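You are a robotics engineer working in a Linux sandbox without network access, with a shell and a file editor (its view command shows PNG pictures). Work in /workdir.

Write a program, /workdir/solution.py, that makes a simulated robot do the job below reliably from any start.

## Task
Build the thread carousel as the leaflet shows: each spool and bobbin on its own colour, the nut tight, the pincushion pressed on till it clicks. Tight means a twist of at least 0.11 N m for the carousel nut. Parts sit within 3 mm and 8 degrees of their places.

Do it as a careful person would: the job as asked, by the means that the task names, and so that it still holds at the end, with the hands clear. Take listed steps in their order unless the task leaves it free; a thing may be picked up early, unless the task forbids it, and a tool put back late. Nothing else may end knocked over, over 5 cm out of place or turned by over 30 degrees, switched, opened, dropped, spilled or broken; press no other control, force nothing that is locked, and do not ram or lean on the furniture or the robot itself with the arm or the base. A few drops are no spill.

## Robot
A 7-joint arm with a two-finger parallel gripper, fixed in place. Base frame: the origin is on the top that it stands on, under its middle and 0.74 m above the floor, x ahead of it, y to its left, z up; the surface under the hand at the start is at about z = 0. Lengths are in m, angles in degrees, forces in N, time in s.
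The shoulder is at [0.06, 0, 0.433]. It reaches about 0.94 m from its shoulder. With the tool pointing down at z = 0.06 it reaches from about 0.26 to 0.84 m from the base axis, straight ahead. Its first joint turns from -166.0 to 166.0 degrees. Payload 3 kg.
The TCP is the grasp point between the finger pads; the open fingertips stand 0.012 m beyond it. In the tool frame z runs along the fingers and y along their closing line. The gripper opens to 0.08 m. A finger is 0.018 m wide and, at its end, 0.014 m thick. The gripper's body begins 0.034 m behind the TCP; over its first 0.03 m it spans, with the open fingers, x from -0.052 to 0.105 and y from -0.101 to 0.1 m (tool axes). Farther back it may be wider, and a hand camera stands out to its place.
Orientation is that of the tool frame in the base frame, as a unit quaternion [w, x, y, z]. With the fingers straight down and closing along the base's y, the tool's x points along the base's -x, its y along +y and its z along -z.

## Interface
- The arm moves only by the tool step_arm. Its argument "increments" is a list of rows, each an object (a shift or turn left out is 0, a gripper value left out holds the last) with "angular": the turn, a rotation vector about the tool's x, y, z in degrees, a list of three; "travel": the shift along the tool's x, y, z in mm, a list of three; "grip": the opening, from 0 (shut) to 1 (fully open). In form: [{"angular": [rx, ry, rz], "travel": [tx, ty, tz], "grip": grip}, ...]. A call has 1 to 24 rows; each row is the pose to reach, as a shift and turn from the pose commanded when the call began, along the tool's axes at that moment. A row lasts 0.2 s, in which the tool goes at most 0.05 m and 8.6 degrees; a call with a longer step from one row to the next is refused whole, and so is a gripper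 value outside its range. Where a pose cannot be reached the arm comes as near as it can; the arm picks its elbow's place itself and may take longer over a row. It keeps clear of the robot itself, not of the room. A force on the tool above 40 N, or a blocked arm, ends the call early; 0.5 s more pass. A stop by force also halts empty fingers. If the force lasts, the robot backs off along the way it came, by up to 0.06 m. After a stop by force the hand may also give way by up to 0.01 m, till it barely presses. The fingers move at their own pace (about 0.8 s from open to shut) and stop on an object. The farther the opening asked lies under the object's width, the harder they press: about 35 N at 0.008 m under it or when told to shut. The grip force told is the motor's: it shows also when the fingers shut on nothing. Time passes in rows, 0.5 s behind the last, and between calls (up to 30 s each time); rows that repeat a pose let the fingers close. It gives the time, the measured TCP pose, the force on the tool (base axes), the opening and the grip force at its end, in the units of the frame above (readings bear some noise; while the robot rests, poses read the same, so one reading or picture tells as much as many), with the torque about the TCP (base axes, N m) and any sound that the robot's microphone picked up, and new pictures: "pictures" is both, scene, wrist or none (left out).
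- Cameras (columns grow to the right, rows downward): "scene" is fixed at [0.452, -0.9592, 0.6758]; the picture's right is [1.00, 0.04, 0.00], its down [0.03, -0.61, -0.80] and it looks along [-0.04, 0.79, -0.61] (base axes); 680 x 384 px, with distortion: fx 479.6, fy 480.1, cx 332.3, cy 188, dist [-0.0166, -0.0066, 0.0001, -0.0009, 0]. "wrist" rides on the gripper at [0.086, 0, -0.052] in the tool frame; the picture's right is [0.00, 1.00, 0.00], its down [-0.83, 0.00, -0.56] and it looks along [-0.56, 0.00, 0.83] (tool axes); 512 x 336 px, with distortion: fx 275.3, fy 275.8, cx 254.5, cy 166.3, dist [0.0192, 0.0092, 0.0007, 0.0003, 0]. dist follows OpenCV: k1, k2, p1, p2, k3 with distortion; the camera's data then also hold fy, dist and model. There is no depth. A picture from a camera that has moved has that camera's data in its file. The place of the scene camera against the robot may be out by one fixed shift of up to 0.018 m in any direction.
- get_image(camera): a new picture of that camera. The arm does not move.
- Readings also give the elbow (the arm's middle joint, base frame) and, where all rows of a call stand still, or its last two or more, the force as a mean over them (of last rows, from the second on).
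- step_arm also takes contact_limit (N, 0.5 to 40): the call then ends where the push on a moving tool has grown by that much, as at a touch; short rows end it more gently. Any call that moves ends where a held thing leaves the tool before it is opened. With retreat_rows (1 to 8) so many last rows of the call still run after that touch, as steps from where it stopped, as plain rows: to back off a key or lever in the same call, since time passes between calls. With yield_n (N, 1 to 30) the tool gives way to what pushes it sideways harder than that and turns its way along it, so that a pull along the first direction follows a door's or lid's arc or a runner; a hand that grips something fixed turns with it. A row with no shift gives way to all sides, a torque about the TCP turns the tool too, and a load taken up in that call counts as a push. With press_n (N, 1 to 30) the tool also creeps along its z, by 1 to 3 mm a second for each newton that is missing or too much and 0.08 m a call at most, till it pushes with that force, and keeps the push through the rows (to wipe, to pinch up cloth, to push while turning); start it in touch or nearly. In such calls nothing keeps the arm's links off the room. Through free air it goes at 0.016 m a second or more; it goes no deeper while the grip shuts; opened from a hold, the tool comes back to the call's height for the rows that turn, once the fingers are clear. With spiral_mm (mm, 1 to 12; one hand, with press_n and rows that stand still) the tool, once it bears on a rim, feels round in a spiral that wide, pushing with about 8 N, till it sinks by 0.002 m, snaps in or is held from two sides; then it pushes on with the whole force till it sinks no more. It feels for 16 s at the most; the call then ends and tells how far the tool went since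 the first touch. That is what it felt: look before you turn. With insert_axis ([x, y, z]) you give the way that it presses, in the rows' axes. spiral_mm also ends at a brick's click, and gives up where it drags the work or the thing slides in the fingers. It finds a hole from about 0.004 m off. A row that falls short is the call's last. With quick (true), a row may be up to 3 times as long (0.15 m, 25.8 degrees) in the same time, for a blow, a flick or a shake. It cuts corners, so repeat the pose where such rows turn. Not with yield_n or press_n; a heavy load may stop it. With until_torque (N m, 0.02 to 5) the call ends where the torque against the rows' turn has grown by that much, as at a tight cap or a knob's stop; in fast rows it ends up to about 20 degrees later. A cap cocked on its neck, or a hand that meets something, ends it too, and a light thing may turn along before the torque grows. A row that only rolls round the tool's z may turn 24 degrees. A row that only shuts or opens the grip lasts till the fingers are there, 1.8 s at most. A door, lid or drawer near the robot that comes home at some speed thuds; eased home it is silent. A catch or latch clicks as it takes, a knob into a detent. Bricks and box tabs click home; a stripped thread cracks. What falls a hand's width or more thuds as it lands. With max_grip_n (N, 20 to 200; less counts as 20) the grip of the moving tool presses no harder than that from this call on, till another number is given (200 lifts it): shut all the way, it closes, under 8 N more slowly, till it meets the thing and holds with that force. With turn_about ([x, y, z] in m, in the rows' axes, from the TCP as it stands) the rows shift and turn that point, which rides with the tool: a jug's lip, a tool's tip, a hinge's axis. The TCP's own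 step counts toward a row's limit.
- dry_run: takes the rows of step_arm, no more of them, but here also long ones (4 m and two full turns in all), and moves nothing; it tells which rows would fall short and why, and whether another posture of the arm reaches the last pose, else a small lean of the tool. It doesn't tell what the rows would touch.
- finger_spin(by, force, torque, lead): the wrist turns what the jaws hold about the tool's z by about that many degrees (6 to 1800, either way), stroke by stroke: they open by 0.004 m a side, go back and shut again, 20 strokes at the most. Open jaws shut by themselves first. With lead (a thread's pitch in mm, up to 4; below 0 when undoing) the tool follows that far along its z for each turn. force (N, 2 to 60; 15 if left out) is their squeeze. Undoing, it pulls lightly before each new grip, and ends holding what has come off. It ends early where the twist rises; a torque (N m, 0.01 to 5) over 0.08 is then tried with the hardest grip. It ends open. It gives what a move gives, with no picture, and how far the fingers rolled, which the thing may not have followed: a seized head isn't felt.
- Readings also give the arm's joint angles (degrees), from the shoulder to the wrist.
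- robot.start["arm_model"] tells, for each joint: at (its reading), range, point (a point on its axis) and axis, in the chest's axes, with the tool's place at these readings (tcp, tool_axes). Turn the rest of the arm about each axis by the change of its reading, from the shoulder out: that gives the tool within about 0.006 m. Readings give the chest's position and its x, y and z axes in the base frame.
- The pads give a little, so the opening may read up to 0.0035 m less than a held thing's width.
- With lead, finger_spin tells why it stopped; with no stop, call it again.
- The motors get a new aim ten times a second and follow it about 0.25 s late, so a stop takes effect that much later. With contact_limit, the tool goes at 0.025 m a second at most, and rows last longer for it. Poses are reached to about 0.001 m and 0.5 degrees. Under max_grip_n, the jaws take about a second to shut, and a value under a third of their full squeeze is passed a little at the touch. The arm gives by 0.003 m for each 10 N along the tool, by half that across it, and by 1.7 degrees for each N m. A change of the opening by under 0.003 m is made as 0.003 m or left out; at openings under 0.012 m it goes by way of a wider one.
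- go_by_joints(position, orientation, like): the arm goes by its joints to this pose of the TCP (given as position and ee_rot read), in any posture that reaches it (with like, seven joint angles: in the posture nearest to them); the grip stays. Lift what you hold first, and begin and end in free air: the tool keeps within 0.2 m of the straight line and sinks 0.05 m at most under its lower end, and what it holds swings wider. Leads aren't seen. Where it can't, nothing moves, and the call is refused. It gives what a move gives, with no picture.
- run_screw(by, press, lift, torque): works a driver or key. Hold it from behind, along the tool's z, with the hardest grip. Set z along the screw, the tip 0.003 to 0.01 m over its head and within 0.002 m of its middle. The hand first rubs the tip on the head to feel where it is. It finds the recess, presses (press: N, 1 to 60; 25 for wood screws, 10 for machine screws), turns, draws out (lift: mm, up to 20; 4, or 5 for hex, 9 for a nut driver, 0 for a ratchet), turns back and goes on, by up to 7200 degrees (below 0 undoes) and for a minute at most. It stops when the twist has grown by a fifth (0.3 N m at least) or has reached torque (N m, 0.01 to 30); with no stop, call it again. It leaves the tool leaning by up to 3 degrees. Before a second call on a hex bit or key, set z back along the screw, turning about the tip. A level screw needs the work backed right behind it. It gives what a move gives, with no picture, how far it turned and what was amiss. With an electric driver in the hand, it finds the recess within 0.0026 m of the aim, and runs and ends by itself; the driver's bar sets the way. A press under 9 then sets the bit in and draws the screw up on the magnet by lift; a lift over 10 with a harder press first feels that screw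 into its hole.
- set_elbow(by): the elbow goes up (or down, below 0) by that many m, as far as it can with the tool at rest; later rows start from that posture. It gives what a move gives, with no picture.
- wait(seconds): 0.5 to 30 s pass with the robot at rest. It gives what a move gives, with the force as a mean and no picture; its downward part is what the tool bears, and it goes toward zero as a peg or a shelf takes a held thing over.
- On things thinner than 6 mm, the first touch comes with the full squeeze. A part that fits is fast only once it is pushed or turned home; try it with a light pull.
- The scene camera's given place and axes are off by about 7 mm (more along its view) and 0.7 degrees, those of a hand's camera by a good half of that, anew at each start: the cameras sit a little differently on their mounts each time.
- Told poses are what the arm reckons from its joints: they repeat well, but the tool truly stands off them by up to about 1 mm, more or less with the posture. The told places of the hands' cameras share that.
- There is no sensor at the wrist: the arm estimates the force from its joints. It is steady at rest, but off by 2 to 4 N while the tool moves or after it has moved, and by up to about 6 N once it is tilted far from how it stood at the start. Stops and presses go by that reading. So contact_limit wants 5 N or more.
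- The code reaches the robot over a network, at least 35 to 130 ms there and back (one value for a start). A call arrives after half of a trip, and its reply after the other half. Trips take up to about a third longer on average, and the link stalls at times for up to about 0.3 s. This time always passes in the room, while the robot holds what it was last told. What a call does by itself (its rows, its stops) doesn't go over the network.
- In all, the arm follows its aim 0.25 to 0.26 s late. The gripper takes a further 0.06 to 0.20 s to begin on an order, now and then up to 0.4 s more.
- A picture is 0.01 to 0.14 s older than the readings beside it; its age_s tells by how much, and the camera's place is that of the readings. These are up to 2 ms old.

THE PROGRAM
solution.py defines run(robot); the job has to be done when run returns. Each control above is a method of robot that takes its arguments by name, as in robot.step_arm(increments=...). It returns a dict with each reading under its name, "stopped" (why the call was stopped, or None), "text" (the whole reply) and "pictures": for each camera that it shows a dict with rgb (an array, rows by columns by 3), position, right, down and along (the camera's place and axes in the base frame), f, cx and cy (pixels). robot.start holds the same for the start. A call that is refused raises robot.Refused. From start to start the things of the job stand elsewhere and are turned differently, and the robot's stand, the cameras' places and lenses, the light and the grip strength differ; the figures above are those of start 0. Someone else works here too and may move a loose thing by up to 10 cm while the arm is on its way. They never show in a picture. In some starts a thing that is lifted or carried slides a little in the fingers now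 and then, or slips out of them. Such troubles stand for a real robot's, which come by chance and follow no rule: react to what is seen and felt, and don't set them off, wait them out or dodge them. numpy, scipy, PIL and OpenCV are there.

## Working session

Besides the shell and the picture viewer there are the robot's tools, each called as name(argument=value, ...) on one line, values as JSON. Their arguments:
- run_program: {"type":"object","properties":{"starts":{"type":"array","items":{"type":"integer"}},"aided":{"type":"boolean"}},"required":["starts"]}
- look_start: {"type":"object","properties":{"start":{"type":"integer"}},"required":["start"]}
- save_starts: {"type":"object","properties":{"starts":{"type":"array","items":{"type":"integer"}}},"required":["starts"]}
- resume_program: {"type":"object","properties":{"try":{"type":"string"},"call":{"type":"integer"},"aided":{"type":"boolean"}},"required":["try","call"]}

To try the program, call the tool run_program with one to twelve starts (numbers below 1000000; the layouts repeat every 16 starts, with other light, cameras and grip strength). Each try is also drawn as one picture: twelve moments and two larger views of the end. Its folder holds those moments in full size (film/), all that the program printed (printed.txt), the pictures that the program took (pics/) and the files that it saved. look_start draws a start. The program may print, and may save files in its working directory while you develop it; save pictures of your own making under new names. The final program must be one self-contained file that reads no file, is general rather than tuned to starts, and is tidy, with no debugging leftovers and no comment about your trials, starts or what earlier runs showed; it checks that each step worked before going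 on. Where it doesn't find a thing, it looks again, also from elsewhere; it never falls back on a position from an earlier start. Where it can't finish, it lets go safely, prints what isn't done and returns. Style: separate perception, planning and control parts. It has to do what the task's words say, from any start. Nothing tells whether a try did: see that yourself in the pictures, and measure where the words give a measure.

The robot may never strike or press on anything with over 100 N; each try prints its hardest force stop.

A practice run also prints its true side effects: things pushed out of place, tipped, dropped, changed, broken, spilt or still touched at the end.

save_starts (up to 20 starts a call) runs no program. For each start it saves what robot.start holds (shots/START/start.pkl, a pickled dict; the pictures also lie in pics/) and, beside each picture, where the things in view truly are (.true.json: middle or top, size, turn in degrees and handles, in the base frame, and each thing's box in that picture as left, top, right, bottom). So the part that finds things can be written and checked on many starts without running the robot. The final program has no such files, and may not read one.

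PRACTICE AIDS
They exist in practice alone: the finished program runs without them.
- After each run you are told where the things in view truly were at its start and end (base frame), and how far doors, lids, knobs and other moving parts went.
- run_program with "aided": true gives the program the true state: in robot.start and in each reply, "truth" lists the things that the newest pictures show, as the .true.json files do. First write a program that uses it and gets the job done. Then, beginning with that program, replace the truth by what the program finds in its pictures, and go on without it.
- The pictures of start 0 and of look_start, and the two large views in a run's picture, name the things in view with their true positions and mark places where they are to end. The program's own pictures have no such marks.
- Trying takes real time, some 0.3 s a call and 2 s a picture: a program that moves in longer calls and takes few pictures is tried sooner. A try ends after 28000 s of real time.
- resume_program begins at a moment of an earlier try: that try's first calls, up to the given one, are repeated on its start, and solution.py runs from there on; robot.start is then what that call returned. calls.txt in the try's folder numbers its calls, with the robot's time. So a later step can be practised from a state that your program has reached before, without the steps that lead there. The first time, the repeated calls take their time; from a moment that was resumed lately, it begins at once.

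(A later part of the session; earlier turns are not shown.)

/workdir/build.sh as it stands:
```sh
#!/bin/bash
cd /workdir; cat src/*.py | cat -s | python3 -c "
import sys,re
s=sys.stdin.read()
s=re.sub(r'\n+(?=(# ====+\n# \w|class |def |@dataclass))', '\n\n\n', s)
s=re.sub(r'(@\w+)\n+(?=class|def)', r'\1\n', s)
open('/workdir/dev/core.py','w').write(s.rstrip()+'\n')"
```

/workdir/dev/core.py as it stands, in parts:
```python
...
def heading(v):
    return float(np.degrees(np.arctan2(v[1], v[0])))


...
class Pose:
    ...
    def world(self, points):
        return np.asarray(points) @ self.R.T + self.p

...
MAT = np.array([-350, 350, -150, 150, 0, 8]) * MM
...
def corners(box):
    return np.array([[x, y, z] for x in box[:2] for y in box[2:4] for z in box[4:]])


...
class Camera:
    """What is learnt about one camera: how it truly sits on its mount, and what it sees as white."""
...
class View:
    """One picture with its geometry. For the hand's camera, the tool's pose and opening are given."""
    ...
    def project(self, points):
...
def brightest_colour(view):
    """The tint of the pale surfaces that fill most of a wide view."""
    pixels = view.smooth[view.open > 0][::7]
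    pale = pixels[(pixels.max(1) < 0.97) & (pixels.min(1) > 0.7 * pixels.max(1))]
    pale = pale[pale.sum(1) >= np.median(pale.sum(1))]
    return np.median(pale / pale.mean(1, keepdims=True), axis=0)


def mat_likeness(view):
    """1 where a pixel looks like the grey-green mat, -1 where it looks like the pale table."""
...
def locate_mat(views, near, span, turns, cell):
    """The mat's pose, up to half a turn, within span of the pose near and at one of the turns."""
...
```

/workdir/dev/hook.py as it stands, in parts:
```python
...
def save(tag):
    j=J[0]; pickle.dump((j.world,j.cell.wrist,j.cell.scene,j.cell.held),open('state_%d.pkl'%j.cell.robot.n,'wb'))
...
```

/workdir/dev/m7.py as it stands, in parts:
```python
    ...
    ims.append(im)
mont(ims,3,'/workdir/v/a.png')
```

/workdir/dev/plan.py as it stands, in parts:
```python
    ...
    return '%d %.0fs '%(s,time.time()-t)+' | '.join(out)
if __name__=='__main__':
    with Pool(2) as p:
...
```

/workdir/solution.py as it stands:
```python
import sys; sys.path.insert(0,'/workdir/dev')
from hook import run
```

```bash
cd /workdir; cat src/70_cell.py src/75_survey.py
```

```text
# =============================================================================
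# Looking and getting about
# =============================================================================

class Workcell:
    """Ties the arm, the cameras and the planner to one picture of the world."""

    def __init__(self, robot):
        self.robot = robot
        self.arm = Arm(robot)
        self.kinematics = Kinematics(robot.start)
        self.world = World()
        self.router = Router(self.kinematics, self.world)
        self.wrist, self.scene = Camera(), Camera()
        self.held = None
        self.unknown_height = 0.19

    def obstacles(self, *without):
        """Till the parts are found, a slab of air over the board counts as taken."""
        solids = self.world.obstacles(*without)
        if self.unknown_height:
            solids.add_box(self.world.mat, np.array([-0.45, 0.45, -0.25, 0.2, 0, self.unknown_height]), 0)
        return solids

    def cells(self):
        return hand_cells(self.arm.opening, self.held)

    def travel(self, pose, posture):
        """Goes by the joints through free air, and in straight lines out of and into tight places."""
        cells, solids, here = self.cells(), self.obstacles(), self.arm.told
        out, first = self.router.way_out(here, self.arm.posture, cells, solids)
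        over, last = self.router.way_out(pose, posture, cells, solids)
        route = self.router.route(first, last, cells, solids)
        if route is None:
            raise Trouble("no free way for the arm")
        if out is not here and not self.arm.move(out):
            raise Trouble("the arm stopped as it drew back")
        stops = []
        for start, goal in zip([first] + route, route):
            stops += self.router.hops(start, goal)
        for stop in stops[:-1]:
            self.arm.go_by_joints(self.router.tool_poses(stop)[0], stop)
        self.arm.go_by_joints(over, last)
        if over is not pose and not self.arm.move(pose, 0.012):
            raise Trouble("the arm stopped short of its goal")

    def park(self):
        """Leaves the hand well clear of the work."""
        if self.world.mat is not None:
            self.look_at(self.world.mat.p, 0.45)

    def last_view(self):
        return View(self.arm.reading["pictures"]["wrist"], self.wrist, self.arm.pose, self.arm.opening)

    def look(self):
        self.arm.rest(pictures="wrist")
        return self.last_view()

    def viewpoints(self, target, distance, yaw, pitch, unlike):
        """Free poses of the hand that show the target, with their postures, the best first."""
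        past_held = 0.72 if self.held else 0.0
        aim = CAMERA.world(distance * unit([past_held, -0.08, 1]))
        yaws, pitches = np.array([(y, p) for y in range(0, 360, 15) for p in (-30, -15, 0, 15, 30, 45)]).T
        poses = [Pose(target - R @ aim, R) for R in map(tool_axes, yaws, pitches)]
        postures, costs = self.kinematics.solve(poses)
        sides = unit([(pose @ CAMERA).p - target for pose in poses])
        costs += ((pitches - pitch) / 30) ** 2 + 0.075 * np.abs(postures - self.arm.posture).sum(1)
        if yaw is not None:
            costs += (wrap(yaws - yaw) / 40) ** 2
        for view in unlike:
            apart = np.degrees(np.arccos(np.clip(sides @ unit(view.pose.p - target), -1, 1)))
            costs += 4 * np.maximum(1 - apart / 35, 0)
        solids, cells, screens = self.obstacles(), self.cells(), self.world.obstacles()
        for k in np.argsort(costs)[:min(40, (costs < 9).sum())]:
            sight = target + np.outer(np.linspace(0.07, distance, 15), sides[k])
            if (self.router.gaps(postures[k:k + 1], cells, solids)[0] > 0.012
                    and screens.point_gaps(sight).min() > 0):
                yield poses[k], postures[k]

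    def look_at(self, target, distance, yaw=None, pitch=15.0, unlike=()):
        """Takes a picture of the target from a free place, from another side than the views unlike."""
        for farther in (0.0, 0.05, 0.11, 0.2):
            for pose, posture in self.viewpoints(np.asarray(target), distance + farther, yaw, pitch, unlike):
                try:
                    self.travel(pose, posture)
                except Trouble:
                    continue
                view = self.look()
                if self.held:
                    view.fill(view.open, (view.tool @ self.held.pose).world(1.05 * self.held.shape.points), 0)
                return view
        raise Trouble("no place to look from")

    def find_board(self):
        """The mat and the leaflet: roughly from the fixed camera, then closely from the hand's."""
        wide = View(self.robot.start["pictures"]["scene"], self.scene)
        self.scene.white = self.wrist.white = brightest_colour(wide)
        mat = locate_mat([wide], Pose(np.array([0.4, 0, 0])), 0.6, np.arange(-90, 90, 3), 0.01)
        if mat is None:
            raise Trouble("the mat is not in sight")
        if mat.local(wide.pose.p)[1] > 0:
            mat = mat @ Pose(np.zeros(3), turn(UP, 180))
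        self.world.mat = mat
        self.world.leaflet = locate_leaflet([wide], mat)
        toward_leaflet = heading(mat.R[:, 1])
        views = [self.look_at(mat.world([x, 0.02, 0]), 0.48, toward_leaflet, 15) for x in (-0.15, 0.15)]
        self.wrist.white = np.mean([brightest_colour(view) for view in views], axis=0)
        self.place_board(views, 0.1)
        return views

    def place_board(self, views, span):
        mat = locate_mat(views, self.world.mat, span, np.arange(-4, 4.1, 1), 0.005)
        mat = mat and locate_mat(views, mat, 0.01, np.arange(-0.9, 1, 0.3), 0.002)
        if mat is None:
            raise Trouble("the hand's camera does not see the mat")
        self.world.mat = mat
        self.world.leaflet = locate_leaflet(views, mat)

    def calibrate(self, tier, views):
        """Finds how the camera sits on the hand by seeing the large tier from several sides."""
        shape = SHAPES["large tier"]
        outward = heading(tier.p)
        for yaw, pitch in ((-80, 0), (-70, 30), (0, -15), (0, 30), (70, 30), (80, 0)):
            views = views + [self.look_at(tier.p - 0.02 * UP, 0.27, outward + yaw, pitch)]
            tier = fit(shape, tier, views, spreads=(8, 6, 5, 4, 3, 2), calibrate=True)
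        self.world.parts["large tier"] = fit(shape, tier, views, calibrate=True)
        return views

    def sweep(self):
        """Two pictures of each third of the board."""
        views = []
        for x in (0.25, 0.0, -0.25):
            target = self.world.mat.world([x, 0, 0])
            views.append(self.look_at(target, 0.33, heading(self.world.mat.R[:, 1]), 15))
            views.append(self.look_at(target, 0.33, None, 15, unlike=views[-1:]))
        return views


class Surveyor:
    """Keeps the world's parts in step with what the hand's camera sees."""

    BOARD = (0.47, 0.27)
    # Parts that are easy to tell come first, so that they can be masked in the search for the rest.
    SEARCH_ORDER = ["large tier", "foot", "small tier", "pincushion", "dish", *SPOOLS, "nut", "red bobbin",
                    "green bobbin", "blue bobbin", "yellow bobbin", "first ring", "second ring"]

    def __init__(self, cell):
        self.cell, self.world = cell, cell.world

    def take_stock(self):
        views = self.cell.find_board()
        for name in self.SEARCH_ORDER[:2]:
            if not self.search(name, views, self.world.mat, self.BOARD):
                views += self.cell.sweep()
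                if not self.search(name, views, self.world.mat, self.BOARD):
                    raise Trouble(f"the {name} is not in sight")
        self.cell.unknown_height = 0.08
        views = self.cell.calibrate(self.world.parts["large tier"], views) + self.cell.sweep()
        self.cell.place_board(views, 0.02)
        missing = [name for name in self.SEARCH_ORDER if not self.search(name, views, self.world.mat, self.BOARD)]
        for name in missing:
            self.find_again(name)
        self.cell.unknown_height = 0.0

    def search(self, name, views, middle, half_sizes):
        sighting = Finder(self.world, name, views).search(middle, half_sizes)
        if sighting and sighting.sure:
            self.world.put(name, sighting.pose)
            return True
        return False

    def views_of(self, point, distance, earlier=()):
        """The earlier views and two more from other sides."""
        views = list(earlier)
        for _ in range(2):
            views.append(self.cell.look_at(point, distance, unlike=views))
        return views

    def find_again(self, name):
        """Looks round the place where the part was last, then over the whole board."""
        views = []
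        if name in self.world.parts:
            last = Pose(self.world.parts[name].p * [1, 1, 0])
            views = self.views_of(last.p, 0.34)
            if self.search(name, views, last, (0.16, 0.16)):
                return
        views += self.cell.sweep()
        if not self.search(name, views, self.world.mat, self.BOARD):
            raise Trouble(f"the {name} is not in sight")

    def inspect(self, name):
        """Measures a loose part and its neighbours from near by. Returns the views."""
        for _ in range(3):
            pose = self.world.parts[name]
            views = self.views_of(pose.p, 0.17 + SHAPES[name].radius)
            finder = Finder(self.world, name, views, aloft=self.world.is_on_carousel(name))
            sighting = finder.improve(finder.refine(pose))
            if sighting.sure:
                self.world.put(name, sighting.pose)
                self.watch(views, name)
                return views
            if not self.search(name, views, Pose(pose.p * [1, 1, 0]), (0.12, 0.12)):
                self.find_again(name)
        raise Trouble(f"the {name} cannot be made out")

    def watch(self, views, target):
        """Follows the other loose parts that these views show."""
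        for name in self.world.loose():
            pose = self.world.parts[name]
            if name == target or norm(pose.p - self.world.parts[target].p) > 0.2 + SHAPES[name].radius:
                continue
            finder = Finder(self.world, name, views)
            sighting = finder.judge(pose)
            if sighting.seen > 1.0 and not sighting.sure:
                sighting = finder.refine(pose)
                if sighting.sure:
                    self.world.put(name, sighting.pose)
                elif sighting.paint < 0 and not self.search(name, views, Pose(pose.p * [1, 1, 0]), (0.12, 0.12)):
                    self.find_again(name)

    def confirm(self, name, view, earlier):
        """The part's pose if this last view before the grasp still shows it, else None."""
        pose = self.world.parts[name]
        now = Finder(self.world, name, [view])
        sighting = now.judge(now.fitted(pose, (1.5, 1.5, 1.5, 3, 3, 10), rough=1.5 * MM))
        gone = sighting.paint < 0 and sighting.edges < 0.55
        if sighting.seen > 0.4 and (gone or norm(sighting.pose.p - pose.p) > 3 * MM):
            return None
        return Finder(self.world, name, earlier + [view]).refine(pose).pose

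    def in_hand(self, hold, view, just_closed=False):
        """The hold as this view shows it. Closing fingers nudge a part; in the air it may slide down."""
        tool = view.tool
        finder = Finder(self.world, hold.name, [view], aloft=True)
        pose, across = tool @ hold.pose, tool.R[:, 1]
        sideways = unit(np.cross(across, UP))
        frame = np.column_stack([sideways, across, np.cross(sideways, across)])
        slack = (0.4, 0.3, 0.6, 0.3, 0.5, 0.3) if just_closed else (0.1, 0.3, 2, 0.3, 1, 0.3)
        best = finder.judge(finder.fitted(pose, slack, frame, 1.5 * MM))
        if best.edges < 0.55 and not just_closed:
            starts = [pose.moved(frame @ [x, 0, -z] * MM) for x in (-4, 0, 4) for z in (-3, 0, 3, 6, 9)]
            starts += [Pose(pose.p, turn(across, angle) @ pose.R) for angle in (-24, -12, 12, 24)]
            slid = best_of([finder.judge(finder.fitted(start, (1, 0.3, 2, 2, 15, 5), frame)) for start in starts])
            best = slid if slid.edges > best.edges + 0.12 else best
        changed = norm(best.pose.p - pose.p) > 0.4 * MM or angle_between(best.pose.axis, pose.axis) > 2
        return Hold(hold.name, tool.inverse() @ best.pose) if changed or just_closed else hold

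    def follow_carrier(self, name, views, held=None):
        """Brings the foot or a tier on it up to date. Returns whether it is where it was thought."""
        world = self.world.without()
        if held:
            world.parts[held.name] = views[0].tool @ held.pose
        finder, pose = Finder(world, name, views, aloft=True), world.parts[name]
        slack = (2, 2, 0.15, 0.05, 0.05, 20) if name == "foot" else (1.5, 1.5, 0.3, 0.5, 0.5, 20)
        best = finder.judge(finder.fitted(pose, slack, rough=2 * MM))
        if name != "foot" and not best.sure:
            turned = [pose @ Pose(np.zeros(3), turn(UP, angle)) for angle in range(0, 360, 6)]
            best = best_of([finder.judge(finder.fitted(start, slack)) for start in sorted(
                turned, key=lambda start: -finder.judge(start).paint)[:3]])
        if best.sure:
            self.world.put(name, best.pose)
        return best.sure or best.seen < 0.4

    def find_carousel(self):
        """Finds the carousel anew: by the foot while that shows, later by the large tier."""
        if "large tier" not in self.world.built:
            self.inspect("foot")
            return
        pose = self.world.parts["large tier"]
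        finder = Finder(self.world.without(*self.world.built), "large tier", self.views_of(pose.p, 0.3), aloft=True)
        starts = [pose.moved(circle((0, 0), r, 0, 8)[k]) for r in (0.005, 0.01, 0.02) for k in range(8)]
        best = best_of([self.on_axis(finder, start) for start in [pose] + starts])
        if best.edges > 0.5:
            self.world.put("foot", self.world.parts["foot"].moved((best.pose.p - pose.p) * [1, 1, 0]))
            self.world.put("large tier", best.pose)

    def on_seat(self, name):
        """Looks for the part on its post or peg and records where it is. Returns whether it is home."""
        views = []
        for _ in range(3):
            views = self.views_of(self.world.seat(name)[0].p, 0.17 + SHAPES[name].radius, views)
            self.follow_carrier(CARRIERS[name], views)
            seat, rise = self.world.seat(name)
            R = swing(self.world.parts[name].axis, seat.axis) @ self.world.parts[name].R
            finder = Finder(self.world, name, views, aloft=True)
            sighting = self.on_axis(finder, Pose(seat.p, R))
            if not sighting.sure:
                sighting = best_of([self.on_axis(finder, Pose(seat.p + up * seat.axis, R))
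                                    for up in np.arange(0, rise + 0.003, 0.004)])
            if sighting.sure and norm(sighting.pose.p - seat.p) < 2.5 * MM:
                self.world.parts[name] = Pose(seat.p, swing(sighting.pose.axis, seat.axis) @ sighting.pose.R)
                return True
        self.world.parts[name] = sighting.pose if sighting.sure else Pose(seat.p * [1, 1, 0], R)
        return False

    @staticmethod
    def on_axis(finder, pose):
        """Fits a part that can only turn about its axis and shift a little."""
        if finder.shape.pegs and finder.judge(pose).paint < 0.5:
            pose = max((pose @ Pose(np.zeros(3), turn(UP, angle)) for angle in range(0, 360, 6)),
                       key=lambda turned: finder.judge(turned).paint)
        return finder.judge(finder.fitted(pose, (2, 2, 3, 2, 2, 20)))
```

```bash
cd /workdir; cat src/80_handle.py src/90_job.py
```

```text
# =============================================================================
# Handling the parts
# =============================================================================

class Handler:
    """Takes parts, puts them on the post or a peg, and sets them down."""

    SQUEEZE = 25
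    TOUCH = 6
    PROBES = ((0, 0), (0, 0), (0.9, 0), (-0.9, 0), (0, 0.9), (0, -0.9), (1.8, 0), (-1.8, 0))
    PITCH_MM = 1.25
    TIGHT = 0.18
    PRESS = 33

    def __init__(self, cell, surveyor, planner):
        self.cell, self.arm, self.world = cell, cell.arm, cell.world
        self.surveyor, self.planner = surveyor, planner

    def go_to(self, station):
        """Travels to the station's entry and makes sure that the arm can do the errand from there."""
        try:
            self.cell.travel(station.entry, station.posture)
            if not self.arm.can_follow(line(station.entry, station.pose, 0.02)):
                raise Trouble("the arm cannot reach all the way")
        except Trouble:
            self.check_grip()
            self.planner.refused.append(station.pose)
            raise

    def back_off(self, pose):
        self.arm.move(pose, 0.012)

    def pick(self, station, views):
        name = station.hold.name
        self.arm.set_opening(station.opening)
        self.go_to(station)
        planned = self.world.parts[name]
        seen = self.surveyor.confirm(name, self.cell.look(), views)
        if seen is None:
            raise Trouble(f"the {name} has moved")
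        self.world.put(name, seen)
        goal, entry = station.pose.moved(seen.p - planned.p), station.entry.moved(seen.p - planned.p)
        if not self.arm.follow([entry] + line(entry, goal, 0.003) + [goal], contact_limit=self.TOUCH):
            self.back_off(entry)
            self.planner.refused.append(station.pose)
            raise Trouble(f"the hand met something on its way to the {name}")
        self.arm.set_opening(0.0, max_grip_n=self.SQUEEZE, pictures="wrist")
        if abs(self.arm.opening - station.hold.width) > 0.005:
            self.arm.set_opening(station.opening)
            self.back_off(entry)
            self.planner.refused.append(station.pose)
            raise Trouble(f"the fingers did not close on the {name}")
        view = self.cell.last_view()
        self.cell.held = self.surveyor.in_hand(Hold.squared(name, view.tool.inverse() @ seen), view, just_closed=True)
        del self.world.parts[name]
        self.back_off(entry)
        self.check_grip()

    def check_grip(self):
        """Notices a part that has left the fingers, and expects it on the ground under the hand."""
        hold = self.cell.held
        if hold is None:
            return
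        self.arm.rest(3)
        if self.arm.opening < hold.width - 0.004:
            self.cell.held = None
            pose = self.arm.pose @ hold.pose
            pose.p[2] = self.world.ground(pose.p) + hold.shape.extent(pose.axis[2])
            self.world.parts[hold.name] = pose
            raise Trouble(f"the {hold.name} slipped out of the fingers")

    def feel_hold(self):
        """Measures the held part anew, and notices if it has been lost. Returns the view."""
        view = self.cell.look()
        if self.arm.opening < self.cell.held.width - 0.003:
            self.check_grip()
        self.cell.held = self.surveyor.in_hand(self.cell.held, view)
        return view

    def aim(self):
        """Lines the held part up just over its post or peg. Returns the tool's pose with it home."""
        name = self.cell.held.name
        for look in range(5):
            view = self.feel_hold()
            if not self.surveyor.follow_carrier(CARRIERS[name], [view], self.cell.held):
                self.surveyor.find_carousel()
                raise Trouble(f"the {CARRIERS[name]} has moved")
            seat, rise = self.world.seat(name)
            part, told = view.tool @ self.cell.held.pose, self.arm.told
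            R = swing(part.axis, seat.axis) if angle_between(part.axis, seat.axis) > 2 else np.eye(3)
            lower_end = part.p - self.cell.held.shape.height / 2 * (part.axis - seat.axis @ R)
            home = Pose(seat.p + R @ (told.p - lower_end), R @ told.R)
            hover = home.moved((rise + 0.003) * seat.axis)
            if look and norm(hover.p - told.p) < 0.9 * MM:
                break
            self.arm.move(hover, 0.004)
        return home

    def lower(self, home, offset, end):
        """Comes down at an offset in mm from the axis, till a touch or the height end. Returns the height."""
        seat, rise = self.world.seat(self.cell.held.name)
        across = home.R[:, 1]
        aside = (offset[0] * unit(np.cross(across, seat.axis)) + offset[1] * across) * MM
        hover = home.moved((rise + 0.003) * seat.axis + aside)
        inside = home.moved(max(rise - 0.004, end) * seat.axis + aside)
        last = inside if end >= rise - 0.004 else home.moved(end * seat.axis)
        self.arm.follow([hover] * 2 + line(hover, inside, 0.001) + line(inside, last, 0.003) + [last],
                        contact_limit=self.TOUCH + 4 * (self.cell.held.name == "pincushion"))
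        return (self.arm.pose.p - home.p) @ seat.axis

    def thread(self, station):
        """Lowers the held part onto its post or peg as far as the hand can go with it."""
        name = self.cell.held.name
        self.go_to(station)
        seat, rise = self.world.seat(name)
        entered = rise - 0.005
        if name == "nut":
            # The nut drops only a little onto the thread, so the post's top is felt first.
            home = self.aim()
            entered = self.lower(home, (0, 4), rise - 0.004) - 1.2 * MM
            self.back_off(self.arm.told.moved(0.005 * seat.axis))
        for offset in self.PROBES:
            home = self.aim()
            end = max(((station.pose @ self.cell.held.pose).p - seat.p) @ seat.axis, 0.0)
            if self.lower(home, offset, end) < max(end + 0.002, entered):
                return
            self.back_off(home.moved((rise + 0.006) * seat.axis))
        raise Trouble(f"the {name} does not go on")

    def press_home(self):
        """Pushes the held part along the post till it clicks, or else tries it with a light pull."""
        axis = self.world.parts["foot"].axis
        start, self.arm.heard = self.arm.told, []
        for depth in np.arange(0.002, 0.022, 0.002):
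            self.arm.move(start.moved(-depth * axis), 0.001)
            if self.arm.heard or self.arm.force @ axis > self.PRESS:
                break
        self.arm.move(Pose(self.arm.pose.p, start.R), 0.002)
        if not self.arm.heard and self.arm.move(self.arm.told.moved(0.005 * axis), 0.0005, contact_limit=5):
            raise Trouble(f"the {self.cell.held.name} did not click")

    def screw_down(self):
        """Turns the nut on its thread till it is tight, with the tool along the post."""
        seat, hold = self.world.seat("nut")[0], self.cell.held
        self.world.parts["nut"], self.cell.held = self.arm.pose @ hold.pose, None
        height = (self.arm.pose.p - seat.p) @ seat.axis
        for angle in (180, 900, 900, 900):
            tight = self.arm.spin(angle, self.TIGHT, self.PITCH_MM)
            height -= self.arm.reading["fingers rolled"] / 360 * self.PITCH_MM * MM
            self.arm.move(Pose(seat.p + height * seat.axis, swing(self.arm.told.axis, -seat.axis) @ self.arm.told.R))
            if tight and self.arm.spin(30, self.TIGHT, self.PITCH_MM):
                return
        self.back_off(self.arm.told.moved(0.04 * seat.axis))
        raise Trouble("the nut does not get tight")

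    def let_go(self, opening, back):
        hold = self.cell.held
        if hold:
            self.arm.set_opening(opening)
            self.world.parts[hold.name], self.cell.held = self.arm.pose @ hold.pose, None
        self.back_off(self.arm.told.moved(back))

    def install(self):
        """Puts the held part on its seat and makes it fast there, if it has to be."""
        name = self.cell.held.name
        if name == "large tier":
            self.surveyor.inspect("foot")  # The tier will hide the foot from above.
        station = self.planner.seating(self.world, self.cell.held)
        if station is None:
            raise Trouble(f"the {name} cannot be put on as it is held")
        self.thread(station)
        if name == "nut":
            self.screw_down()
        elif name == "pincushion":
            self.press_home()
        self.let_go(station.opening, station.back + 0.01 * UP)
        self.world.parts[name].p = self.world.seat(name)[0].p

    def set_down(self):
        name = self.cell.held.name
        for station in self.planner.set_downs(self.world, self.cell.held)[:4]:
            try:
                self.go_to(station)
            except Trouble:
                if self.cell.held is None:
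                    raise
                continue
            self.feel_hold()
            self.arm.follow(line(station.entry, station.pose, 0.003) + [station.pose], contact_limit=self.TOUCH)
            self.let_go(station.opening, station.back)
            return
        raise Trouble(f"there is no place for the {name}")

# =============================================================================
# The job
# =============================================================================

class Job:
    """Takes the leaflet's steps in their order and checks each before the next."""

    ROUNDS = 12

    def __init__(self, robot):
        self.cell = Workcell(robot)
        self.world = self.cell.world
        self.planner = Planner(self.cell.kinematics)
        self.surveyor = Surveyor(self.cell)
        self.handler = Handler(self.cell, self.surveyor, self.planner)

    def run(self):
        self.surveyor.take_stock()
        self.persist(self.stand, "foot")
        for name in ORDER[1:]:
            if name == "large tier":
                self.make_room()
            self.persist(self.build, name)
        self.cell.park()

    def persist(self, step, name):
        """Repeats a step till it reports success, emptying the hand after each trouble."""
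        for _ in range(self.ROUNDS):
            try:
                self.handler.check_grip()
                if self.cell.held:
                    self.handler.set_down()
                if step(name):
                    return
            except Trouble as trouble:
                print(f"{name}: {trouble}")
        raise Trouble(f"no attempt at the {name} succeeded")

    def stand(self, name):
        """Sees to it that the foot stands level and wholly on the mat."""
        views = self.surveyor.inspect(name)
        pose = self.world.parts[name]
        if pose.axis[2] > 0.9999 and (self.world.ground(pose.p + circle((0, 0), 0.055, 0)) == MAT[5]).all():
            self.world.built.append(name)
            return True
        in_the_way = self.planner.choose_site(self.world)
        if in_the_way:
            self.move_aside(in_the_way[0])
        else:
            self.move_aside(name, views)
        return False

    def make_room(self):
        """Moves away the parts that the tiers would shut in."""
        for name in ORDER[3:]:
            if not self.planner.can_take(self.world.ahead(name), name):
                self.persist(self.move_aside, name)

    def move_aside(self, name, views=None, patience=2):
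        """Puts the part on a free spot, or else a neighbour that is in its way. Returns whether the former."""
        views = views or self.surveyor.inspect(name)
        pick = self.planner.removal(self.world, name)
        if pick:
            self.handler.pick(pick, views)
            self.handler.set_down()
            return True
        blocker = patience and self.planner.blocker(self.world, name)
        if not blocker:
            raise Trouble(f"there is no way to take the {name}")
        self.move_aside(blocker, patience=patience - 1)
        return False

    def build(self, name):
        views = self.surveyor.inspect(name)
        pick = self.planner.transfer(self.world, name)
        if pick is None:
            self.move_aside(name, views)
            return False
        self.handler.pick(pick, views)
        self.handler.install()
        if not self.surveyor.on_seat(name):
            raise Trouble(f"the {name} is not on its seat")
        self.world.built.append(name)
        return True

    def give_up(self, trouble):
        """Empties the hand where nothing can fall, clears the work, and says what is left."""
        print(f"Stopped: {trouble}.")
        with suppress(Trouble):
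            if self.cell.held:
                self.handler.set_down()
            self.cell.park()
        print("Not done:", ", ".join(name for name in ORDER if name not in self.world.built))


def run(robot):
    job = Job(robot)
    try:
        job.run()
    except Trouble as trouble:
        job.give_up(trouble)
```

```bash
cd /workdir; ./build.sh; cp solution.py dev/stub.py; cp dev/core.py solution.py; wc solution.py; python3 -c "import solution"; nproc
```

```text
  2326  13349 112129 solution.py
2
```

run_program(starts=[48,51], aided=false)

```text
start 48: the program ran to its end; ended at 1870 s after 983 calls; force stops 0; side effects: none; picture: runs/022_start48/film.png
truly, at the start (base frame, m): carousel foot middle [0.472, -0.191, 0.085], turned -45.0 degrees; bearing ring middle [0.457, -0.341, 0.012], turned 150.0 degrees; bearing ring middle [0.5, -0.407, 0.011], turned -33.0 degrees; large tier middle [0.639, -0.265, 0.039], turned -45.0 degrees; cotton spool middle [0.228, -0.122, 0.029], turned 33.0 degrees; cotton spool middle [0.314, -0.181, 0.029], turned -49.0 degrees; cotton spool middle [0.306, -0.113, 0.029], turned -10.0 degrees; cotton spool middle [0.358, -0.135, 0.029], turned 167.0 degrees; cotton spool middle [0.309, 0.073, 0.029], turned 114.0 degrees; cotton spool middle [0.531, -0.105, 0.029], turned -69.0 degrees; small tier middle [0.429, 0.054, 0.026], turned 134.0 degrees; machine bobbin middle [0.65, -0.483, 0.018], turned 47.0 degrees; machine bobbin middle [0.478, -0.377, 0.014], turned 94.0 degrees; machine bobbin middle [0.686, -0.362, 0.014], turned -142.0 degrees; machine bobbin middle [0.729, -0.446, 0.009], turned -7.0 degrees; button dish middle [0.398, -0.284, 0.014], turned -44.0 degrees
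truly, at the end (base frame, m): large tier middle [0.473, -0.191, 0.063], turned -144.0 degrees; cotton spool middle [0.506, -0.236, 0.061], turned 39.0 degrees; cotton spool middle [0.496, -0.141, 0.061], turned 47.0 degrees; cotton spool middle [0.451, -0.241, 0.061], turned 134.0 degrees; cotton spool middle [0.528, -0.186, 0.061], turned 140.0 degrees; cotton spool middle [0.418, -0.197, 0.061], turned -104.0 degrees; small tier middle [0.473, -0.191, 0.12], turned 100.0 degrees; machine bobbin middle [0.48, -0.227, 0.116], turned 145.0 degrees; machine bobbin middle [0.509, -0.185, 0.116], turned 42.0 degrees; machine bobbin middle [0.438, -0.198, 0.116], turned 169.0 degrees; button dish middle [0.473, -0.191, 0.144], turned 26.0 degrees; carousel nut middle [0.473, -0.191, 0.166], turned 27.0 degrees; round pincushion middle [0.473, -0.191, 0.191], turned 42.0 degrees; carousel project board middle [0.487, -0.177, 0.013], turned -45.0 degrees; leaflet middle [0.671, 0.059, 0.133], turned -45.0 degrees
large tier: the foot cannot be made out
large tier: the large tier has moved
large tier: the foot cannot be made out
large tier: the foot cannot be made out
large tier: the foot cannot be made out
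large tier: the foot cannot be made out
large tier: the foot cannot be made out
large tier: the foot cannot be made out

start 51: the program ran to its end; ended at 84 s after 74 calls; force stops 67, the hardest at 92 N; side effects: none; picture: runs/022_start51/film.png
truly, at the start (base frame, m): carousel foot middle [0.469, -0.253, 0.085], turned -45.0 degrees; bearing ring middle [0.433, -0.371, 0.012], turned -96.0 degrees; bearing ring middle [0.231, -0.21, 0.009], turned -126.0 degrees; large tier middle [0.635, -0.327, 0.039], turned -45.0 degrees; cotton spool middle [0.397, -0.318, 0.029], turned 122.0 degrees; cotton spool middle [0.199, -0.146, 0.029], turned 155.0 degrees; cotton spool middle [0.378, -0.186, 0.029], turned -19.0 degrees; cotton spool middle [0.272, -0.06, 0.029], turned 46.0 degrees; cotton spool middle [0.387, 0.012, 0.029], turned 131.0 degrees; cotton spool middle [0.318, 0.018, 0.029], turned 76.0 degrees; small tier middle [0.438, -0.096, 0.026], turned -45.0 degrees; machine bobbin middle [0.795, -0.324, 0.01], turned 163.0 degrees; machine bobbin middle [0.749, -0.449, 0.014], turned -72.0 degrees; machine bobbin middle [0.721, -0.253, 0.01], turned 168.0 degrees; machine bobbin middle [0.758, -0.293, 0.01], turned -45.0 degrees; button dish middle [0.615, -0.173, 0.014], turned 128.0 degrees
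truly, at the end (base frame, m): carousel foot middle [0.469, -0.253, 0.085], turned -45.0 degrees; bearing ring middle [0.433, -0.371, 0.012], turned -96.0 degrees; bearing ring middle [0.231, -0.21, 0.009], turned -126.0 degrees; large tier middle [0.635, -0.327, 0.039], turned -45.0 degrees; cotton spool middle [0.397, -0.318, 0.029], turned 122.0 degrees; cotton spool middle [0.199, -0.146, 0.029], turned 155.0 degrees; cotton spool middle [0.378, -0.186, 0.029], turned -19.0 degrees; cotton spool middle [0.272, -0.06, 0.029], turned 46.0 degrees; cotton spool middle [0.387, 0.012, 0.029], turned 131.0 degrees; cotton spool middle [0.318, 0.018, 0.029], turned 76.0 degrees; small tier middle [0.438, -0.096, 0.026], turned -45.0 degrees; machine bobbin middle [0.795, -0.324, 0.01], turned 163.0 degrees; machine bobbin middle [0.749, -0.449, 0.014], turned -72.0 degrees; machine bobbin middle [0.722, -0.253, 0.01], turned 169.0 degrees; machine bobbin middle [0.758, -0.293, 0.01], turned -45.0 degrees; button dish middle [0.596, -0.183, 0.014], turned 141.0 degrees
Stopped: the hand's camera does not see the mat.
Not done: foot, first ring, large tier, red spool, orange spool, yellow spool, green spool, blue spool, purple spool, second ring, small tier, red bobbin, yellow bobbin, green bobbin, blue bobbin, dish, nut, pincushion
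```

View /workdir/runs/022_start51/film.png

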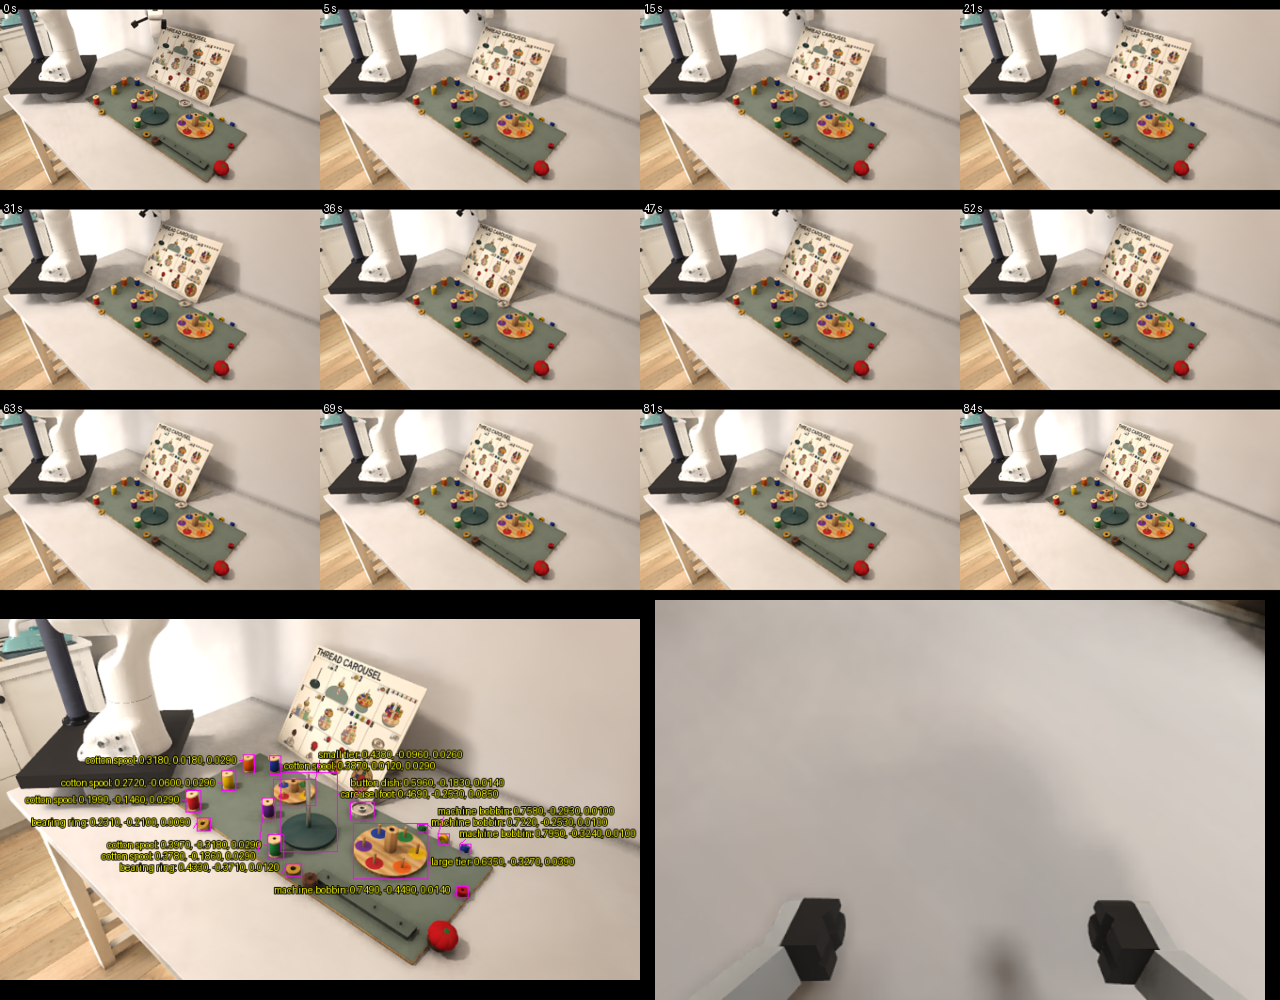

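```bash
cd /workdir/runs/022_start51; ls . pics; head -20 calls.txt | cut -c1-330; cat printed.txt | head
```

```text
.:
calls.txt
film
film.png
pics
printed.txt
solution.py

pics:
000_scene.json
000_scene.png
000_wrist.json
000_wrist.png
063_wrist.json
063_wrist.png
074_wrist.json
074_wrist.png
089_wrist.json
089_wrist.png
1 2.1 s go_by_joints
2 3.2 s go_by_joints
3 4.1 s go_by_joints
4 5.2 s go_by_joints
5 6.2 s go_by_joints
6 7.2 s go_by_joints
7 8.3 s go_by_joints
8 9.3 s go_by_joints
9 10.3 s go_by_joints
10 11.3 s go_by_joints
11 12.3 s go_by_joints
12 13.3 s go_by_joints
13 14.4 s go_by_joints
14 15.4 s go_by_joints
15 16.5 s go_by_joints
16 17.5 s go_by_joints
17 18.6 s go_by_joints
18 19.6 s go_by_joints
19 20.6 s go_by_joints
20 21.7 s go_by_joints
Stopped: the hand's camera does not see the mat.
Not done: foot, first ring, large tier, red spool, orange spool, yellow spool, green spool, blue spool, purple spool, second ring, small tier, red bobbin, yellow bobbin, green bobbin, blue bobbin, dish, nut, pincushion
```

```bash
cd /workdir; cat runs/022_start51/pics/000_scene.json; cat runs/022_start51/pics/063_wrist.json; cat > dev/mat1.py <<'EOF'
import sys,json,numpy as np,cv2
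from PIL import Image
from core import *
def load(p):
    d=json.load(open(p+'.json')); d['rgb']=np.array(Image.open(p+'.png').convert('RGB')); return d
if __name__=='__main__':
    pic=load(sys.argv[1]); cam=Camera(); v=View(pic,cam); cam.white=brightest_colour(v); print(cam.white)
    m=locate_mat([v],Pose(np.array([0.4,0,0])),0.6,np.arange(-90,90,3),0.01); print(m and (m.p,heading(m.R[:,0])))
    L=mat_likeness(v); im=np.vstack([pic['rgb'],np.repeat(((L+1)*127).astype(np.uint8)[...,None],3,2)]).copy()
    if m: cv2.polylines(im,[np.int32(v.project(m.world(corners(MAT)[[1,3,7,5]])))],True,(255,0,0))
    Image.fromarray(im).save('/workdir/v/a.png')
EOF
cd dev; python3 mat1.py ../runs/022_start51/pics/000_scene
```

```text
{"position": [0.4521, -1.0316, 0.638], "right": [0.9989, -0.0463, 0.0], "down": [-0.0266, -0.5751, -0.8176], "along": [0.0378, 0.8168, -0.5757], "f": 482.0, "cx": 332.3, "cy": 188.0, "fy": 482.5, "dist": [-0.0166, -0.0066, 0.0001, -0.0009, 0], "model": "radial", "age_s": 0.085}{"position": [0.0419, 0.3935, 0.3434], "right": [-1.0, 0.0049, 0.0031], "down": [0.005, 0.4404, 0.8978], "along": [0.0029, 0.8978, -0.4404], "f": 275.3, "cx": 254.5, "cy": 166.3, "fy": 275.8, "dist": [0.0192, 0.0092, 0.0007, 0.0003, 0], "model": "radial", "age_s": 0.051}[1.1025426  0.9950178  0.90243435]
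(array([0.16208349, 0.88791651, 0.        ]), -29.999999999969994)
```

View /workdir/v/a.png

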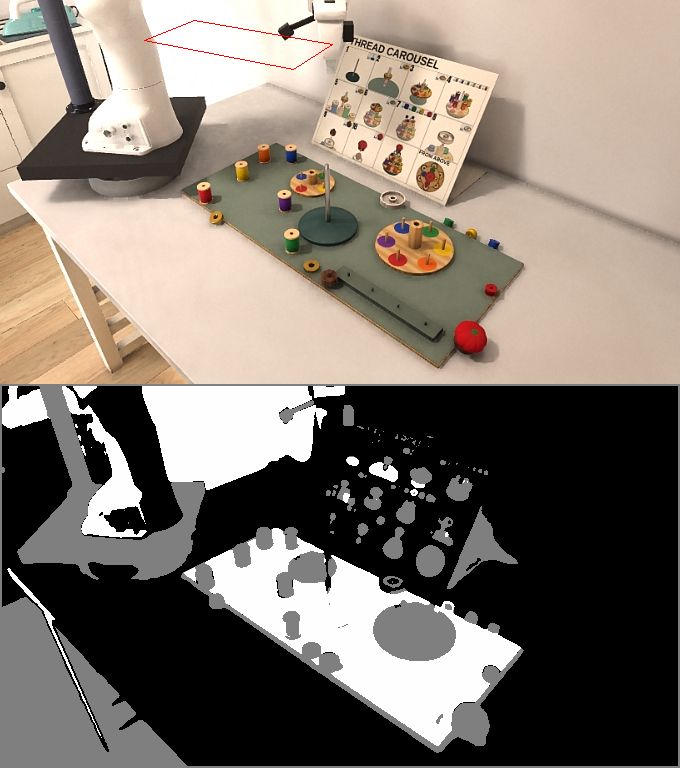

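save_starts(starts=[1000,1001,1002,1003,1004,1005,1006,1007,1008,1009,1010,1011,1012,1013,1014,1015,1016,1017,1018,1019])

```text
shots/1000: start.pkl, pics/000_scene.true.json, pics/000_wrist.true.json
shots/1001: start.pkl, pics/000_scene.true.json, pics/000_wrist.true.json
shots/1002: start.pkl, pics/000_scene.true.json, pics/000_wrist.true.json
shots/1003: start.pkl, pics/000_scene.true.json, pics/000_wrist.true.json
shots/1004: start.pkl, pics/000_scene.true.json, pics/000_wrist.true.json
shots/1005: start.pkl, pics/000_scene.true.json, pics/000_wrist.true.json
shots/1006: start.pkl, pics/000_scene.true.json, pics/000_wrist.true.json
shots/1007: start.pkl, pics/000_scene.true.json, pics/000_wrist.true.json
shots/1008: start.pkl, pics/000_scene.true.json, pics/000_wrist.true.json
shots/1009: start.pkl, pics/000_scene.true.json, pics/000_wrist.true.json
shots/1010: start.pkl, pics/000_scene.true.json, pics/000_wrist.true.json
shots/1011: start.pkl, pics/000_scene.true.json, pics/000_wrist.true.json
shots/1012: start.pkl, pics/000_scene.true.json, pics/000_wrist.true.json
shots/1013: start.pkl, pics/000_scene.true.json, pics/000_wrist.true.json
shots/1014: start.pkl, pics/000_scene.true.json, pics/000_wrist.true.json
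shots/1015: start.pkl, pics/000_scene.true.json, pics/000_wrist.true.json
shots/1016: start.pkl, pics/000_scene.true.json, pics/000_wrist.true.json
shots/1017: start.pkl, pics/000_scene.true.json, pics/000_wrist.true.json
shots/1018: start.pkl, pics/000_scene.true.json, pics/000_wrist.true.json
shots/1019: start.pkl, pics/000_scene.true.json, pics/000_wrist.true.json
```

```bash
cd /workdir; ls shots | tr '\n' ' '; ls -R shots/1000; python3 -c "
import json;d=json.load(open('shots/1000/pics/000_scene.true.json'));print(str(d)[:600])"; ls runs/022_start48/pics | wc -l; cat runs/022_start48/printed.txt
```

```text
0 1 10 1000 1001 1002 1003 1004 1005 1006 1007 1008 1009 1010 1011 1012 1013 1014 1015 1016 1017 1018 1019 11 12 13 14 15 2 3 4 5 6 7 8 9 shots/1000:
pics
start.pkl

shots/1000/pics:
000_scene.json
000_scene.png
000_scene.true.json
000_wrist.json
000_wrist.png
000_wrist.true.json
{'time_s': 0.0, 'things': [{'name': 'carousel foot', 'centre': [0.525, 0.252, 0.085], 'size': [0.124, 0.124, 0.154], 'yaw': -1.0, 'tilt': 0, 'foot_top_z': [0.008, 0.162], 'box': [325, 145, 377, 217]}, {'name': 'bearing ring', 'centre': [0.243, 0.185, 0.012], 'size': [0.03, 0.03, 0.008], 'yaw': 5.0, 'tilt': 0, 'foot_top_z': [0.008, 0.016], 'box': [265, 145, 276, 153]}, {'name': 'bearing ring', 'centre': [0.515, 0.132, 0.012], 'size': [0.03, 0.03, 0.008], 'yaw': 136.0, 'tilt': 0, 'foot_top_z': [0.008, 0.016], 'box': [299, 210, 312, 221]}, {'name': 'large tier', 'centre': [0.696, 0.315, 0.039], '
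646
large tier: the foot cannot be made out
large tier: the large tier has moved
large tier: the foot cannot be made out
large tier: the foot cannot be made out
large tier: the foot cannot be made out
large tier: the foot cannot be made out
large tier: the foot cannot be made out
large tier: the foot cannot be made out
```

save_starts(starts=[1020,1021,1022,1023,1024,1025,1026,1027,1028,1029,1030,1031,1032,1033,1034,1035,1036,1037,1038,1039])

```text
shots/1020: start.pkl, pics/000_scene.true.json, pics/000_wrist.true.json
shots/1021: start.pkl, pics/000_scene.true.json, pics/000_wrist.true.json
shots/1022: start.pkl, pics/000_scene.true.json, pics/000_wrist.true.json
shots/1023: start.pkl, pics/000_scene.true.json, pics/000_wrist.true.json
shots/1024: start.pkl, pics/000_scene.true.json, pics/000_wrist.true.json
shots/1025: start.pkl, pics/000_scene.true.json, pics/000_wrist.true.json
shots/1026: start.pkl, pics/000_scene.true.json, pics/000_wrist.true.json
shots/1027: start.pkl, pics/000_scene.true.json, pics/000_wrist.true.json
shots/1028: start.pkl, pics/000_scene.true.json, pics/000_wrist.true.json
shots/1029: start.pkl, pics/000_scene.true.json, pics/000_wrist.true.json
shots/1030: start.pkl, pics/000_scene.true.json, pics/000_wrist.true.json
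shots/1031: start.pkl, pics/000_scene.true.json, pics/000_wrist.true.json
shots/1032: start.pkl, pics/000_scene.true.json, pics/000_wrist.true.json
shots/1033: start.pkl, pics/000_scene.true.json, pics/000_wrist.true.json
shots/1034: start.pkl, pics/000_scene.true.json, pics/000_wrist.true.json
shots/1035: start.pkl, pics/000_scene.true.json, pics/000_wrist.true.json
shots/1036: start.pkl, pics/000_scene.true.json, pics/000_wrist.true.json
shots/1037: start.pkl, pics/000_scene.true.json, pics/000_wrist.true.json
shots/1038: start.pkl, pics/000_scene.true.json, pics/000_wrist.true.json
shots/1039: start.pkl, pics/000_scene.true.json, pics/000_wrist.true.json
```

save_starts(starts=[1040,1041,1042,1043,1044,1045,1046,1047,1048,1049,1050,1051,1052,1053,1054,1055,1056,1057,1058,1059])

```text
shots/1040: start.pkl, pics/000_scene.true.json, pics/000_wrist.true.json
shots/1041: start.pkl, pics/000_scene.true.json, pics/000_wrist.true.json
shots/1042: start.pkl, pics/000_scene.true.json, pics/000_wrist.true.json
shots/1043: start.pkl, pics/000_scene.true.json, pics/000_wrist.true.json
shots/1044: start.pkl, pics/000_scene.true.json, pics/000_wrist.true.json
shots/1045: start.pkl, pics/000_scene.true.json, pics/000_wrist.true.json
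shots/1046: start.pkl, pics/000_scene.true.json, pics/000_wrist.true.json
shots/1047: start.pkl, pics/000_scene.true.json, pics/000_wrist.true.json
shots/1048: start.pkl, pics/000_scene.true.json, pics/000_wrist.true.json
shots/1049: start.pkl, pics/000_scene.true.json, pics/000_wrist.true.json
shots/1050: start.pkl, pics/000_scene.true.json, pics/000_wrist.true.json
shots/1051: start.pkl, pics/000_scene.true.json, pics/000_wrist.true.json
shots/1052: start.pkl, pics/000_scene.true.json, pics/000_wrist.true.json
shots/1053: start.pkl, pics/000_scene.true.json, pics/000_wrist.true.json
shots/1054: start.pkl, pics/000_scene.true.json, pics/000_wrist.true.json
shots/1055: start.pkl, pics/000_scene.true.json, pics/000_wrist.true.json
shots/1056: start.pkl, pics/000_scene.true.json, pics/000_wrist.true.json
shots/1057: start.pkl, pics/000_scene.true.json, pics/000_wrist.true.json
shots/1058: start.pkl, pics/000_scene.true.json, pics/000_wrist.true.json
shots/1059: start.pkl, pics/000_scene.true.json, pics/000_wrist.true.json
```

save_starts(starts=[1060,1061,1062,1063,1064,1065,1066,1067,1068,1069,1070,1071,1072,1073,1074,1075,1076,1077,1078,1079])

```text
shots/1060: start.pkl, pics/000_scene.true.json, pics/000_wrist.true.json
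shots/1061: start.pkl, pics/000_scene.true.json, pics/000_wrist.true.json
shots/1062: start.pkl, pics/000_scene.true.json, pics/000_wrist.true.json
shots/1063: start.pkl, pics/000_scene.true.json, pics/000_wrist.true.json
shots/1064: start.pkl, pics/000_scene.true.json, pics/000_wrist.true.json
shots/1065: start.pkl, pics/000_scene.true.json, pics/000_wrist.true.json
shots/1066: start.pkl, pics/000_scene.true.json, pics/000_wrist.true.json
shots/1067: start.pkl, pics/000_scene.true.json, pics/000_wrist.true.json
shots/1068: start.pkl, pics/000_scene.true.json, pics/000_wrist.true.json
shots/1069: start.pkl, pics/000_scene.true.json, pics/000_wrist.true.json
shots/1070: start.pkl, pics/000_scene.true.json, pics/000_wrist.true.json
shots/1071: start.pkl, pics/000_scene.true.json, pics/000_wrist.true.json
shots/1072: start.pkl, pics/000_scene.true.json, pics/000_wrist.true.json
shots/1073: start.pkl, pics/000_scene.true.json, pics/000_wrist.true.json
shots/1074: start.pkl, pics/000_scene.true.json, pics/000_wrist.true.json
shots/1075: start.pkl, pics/000_scene.true.json, pics/000_wrist.true.json
shots/1076: start.pkl, pics/000_scene.true.json, pics/000_wrist.true.json
shots/1077: start.pkl, pics/000_scene.true.json, pics/000_wrist.true.json
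shots/1078: start.pkl, pics/000_scene.true.json, pics/000_wrist.true.json
shots/1079: start.pkl, pics/000_scene.true.json, pics/000_wrist.true.json
```

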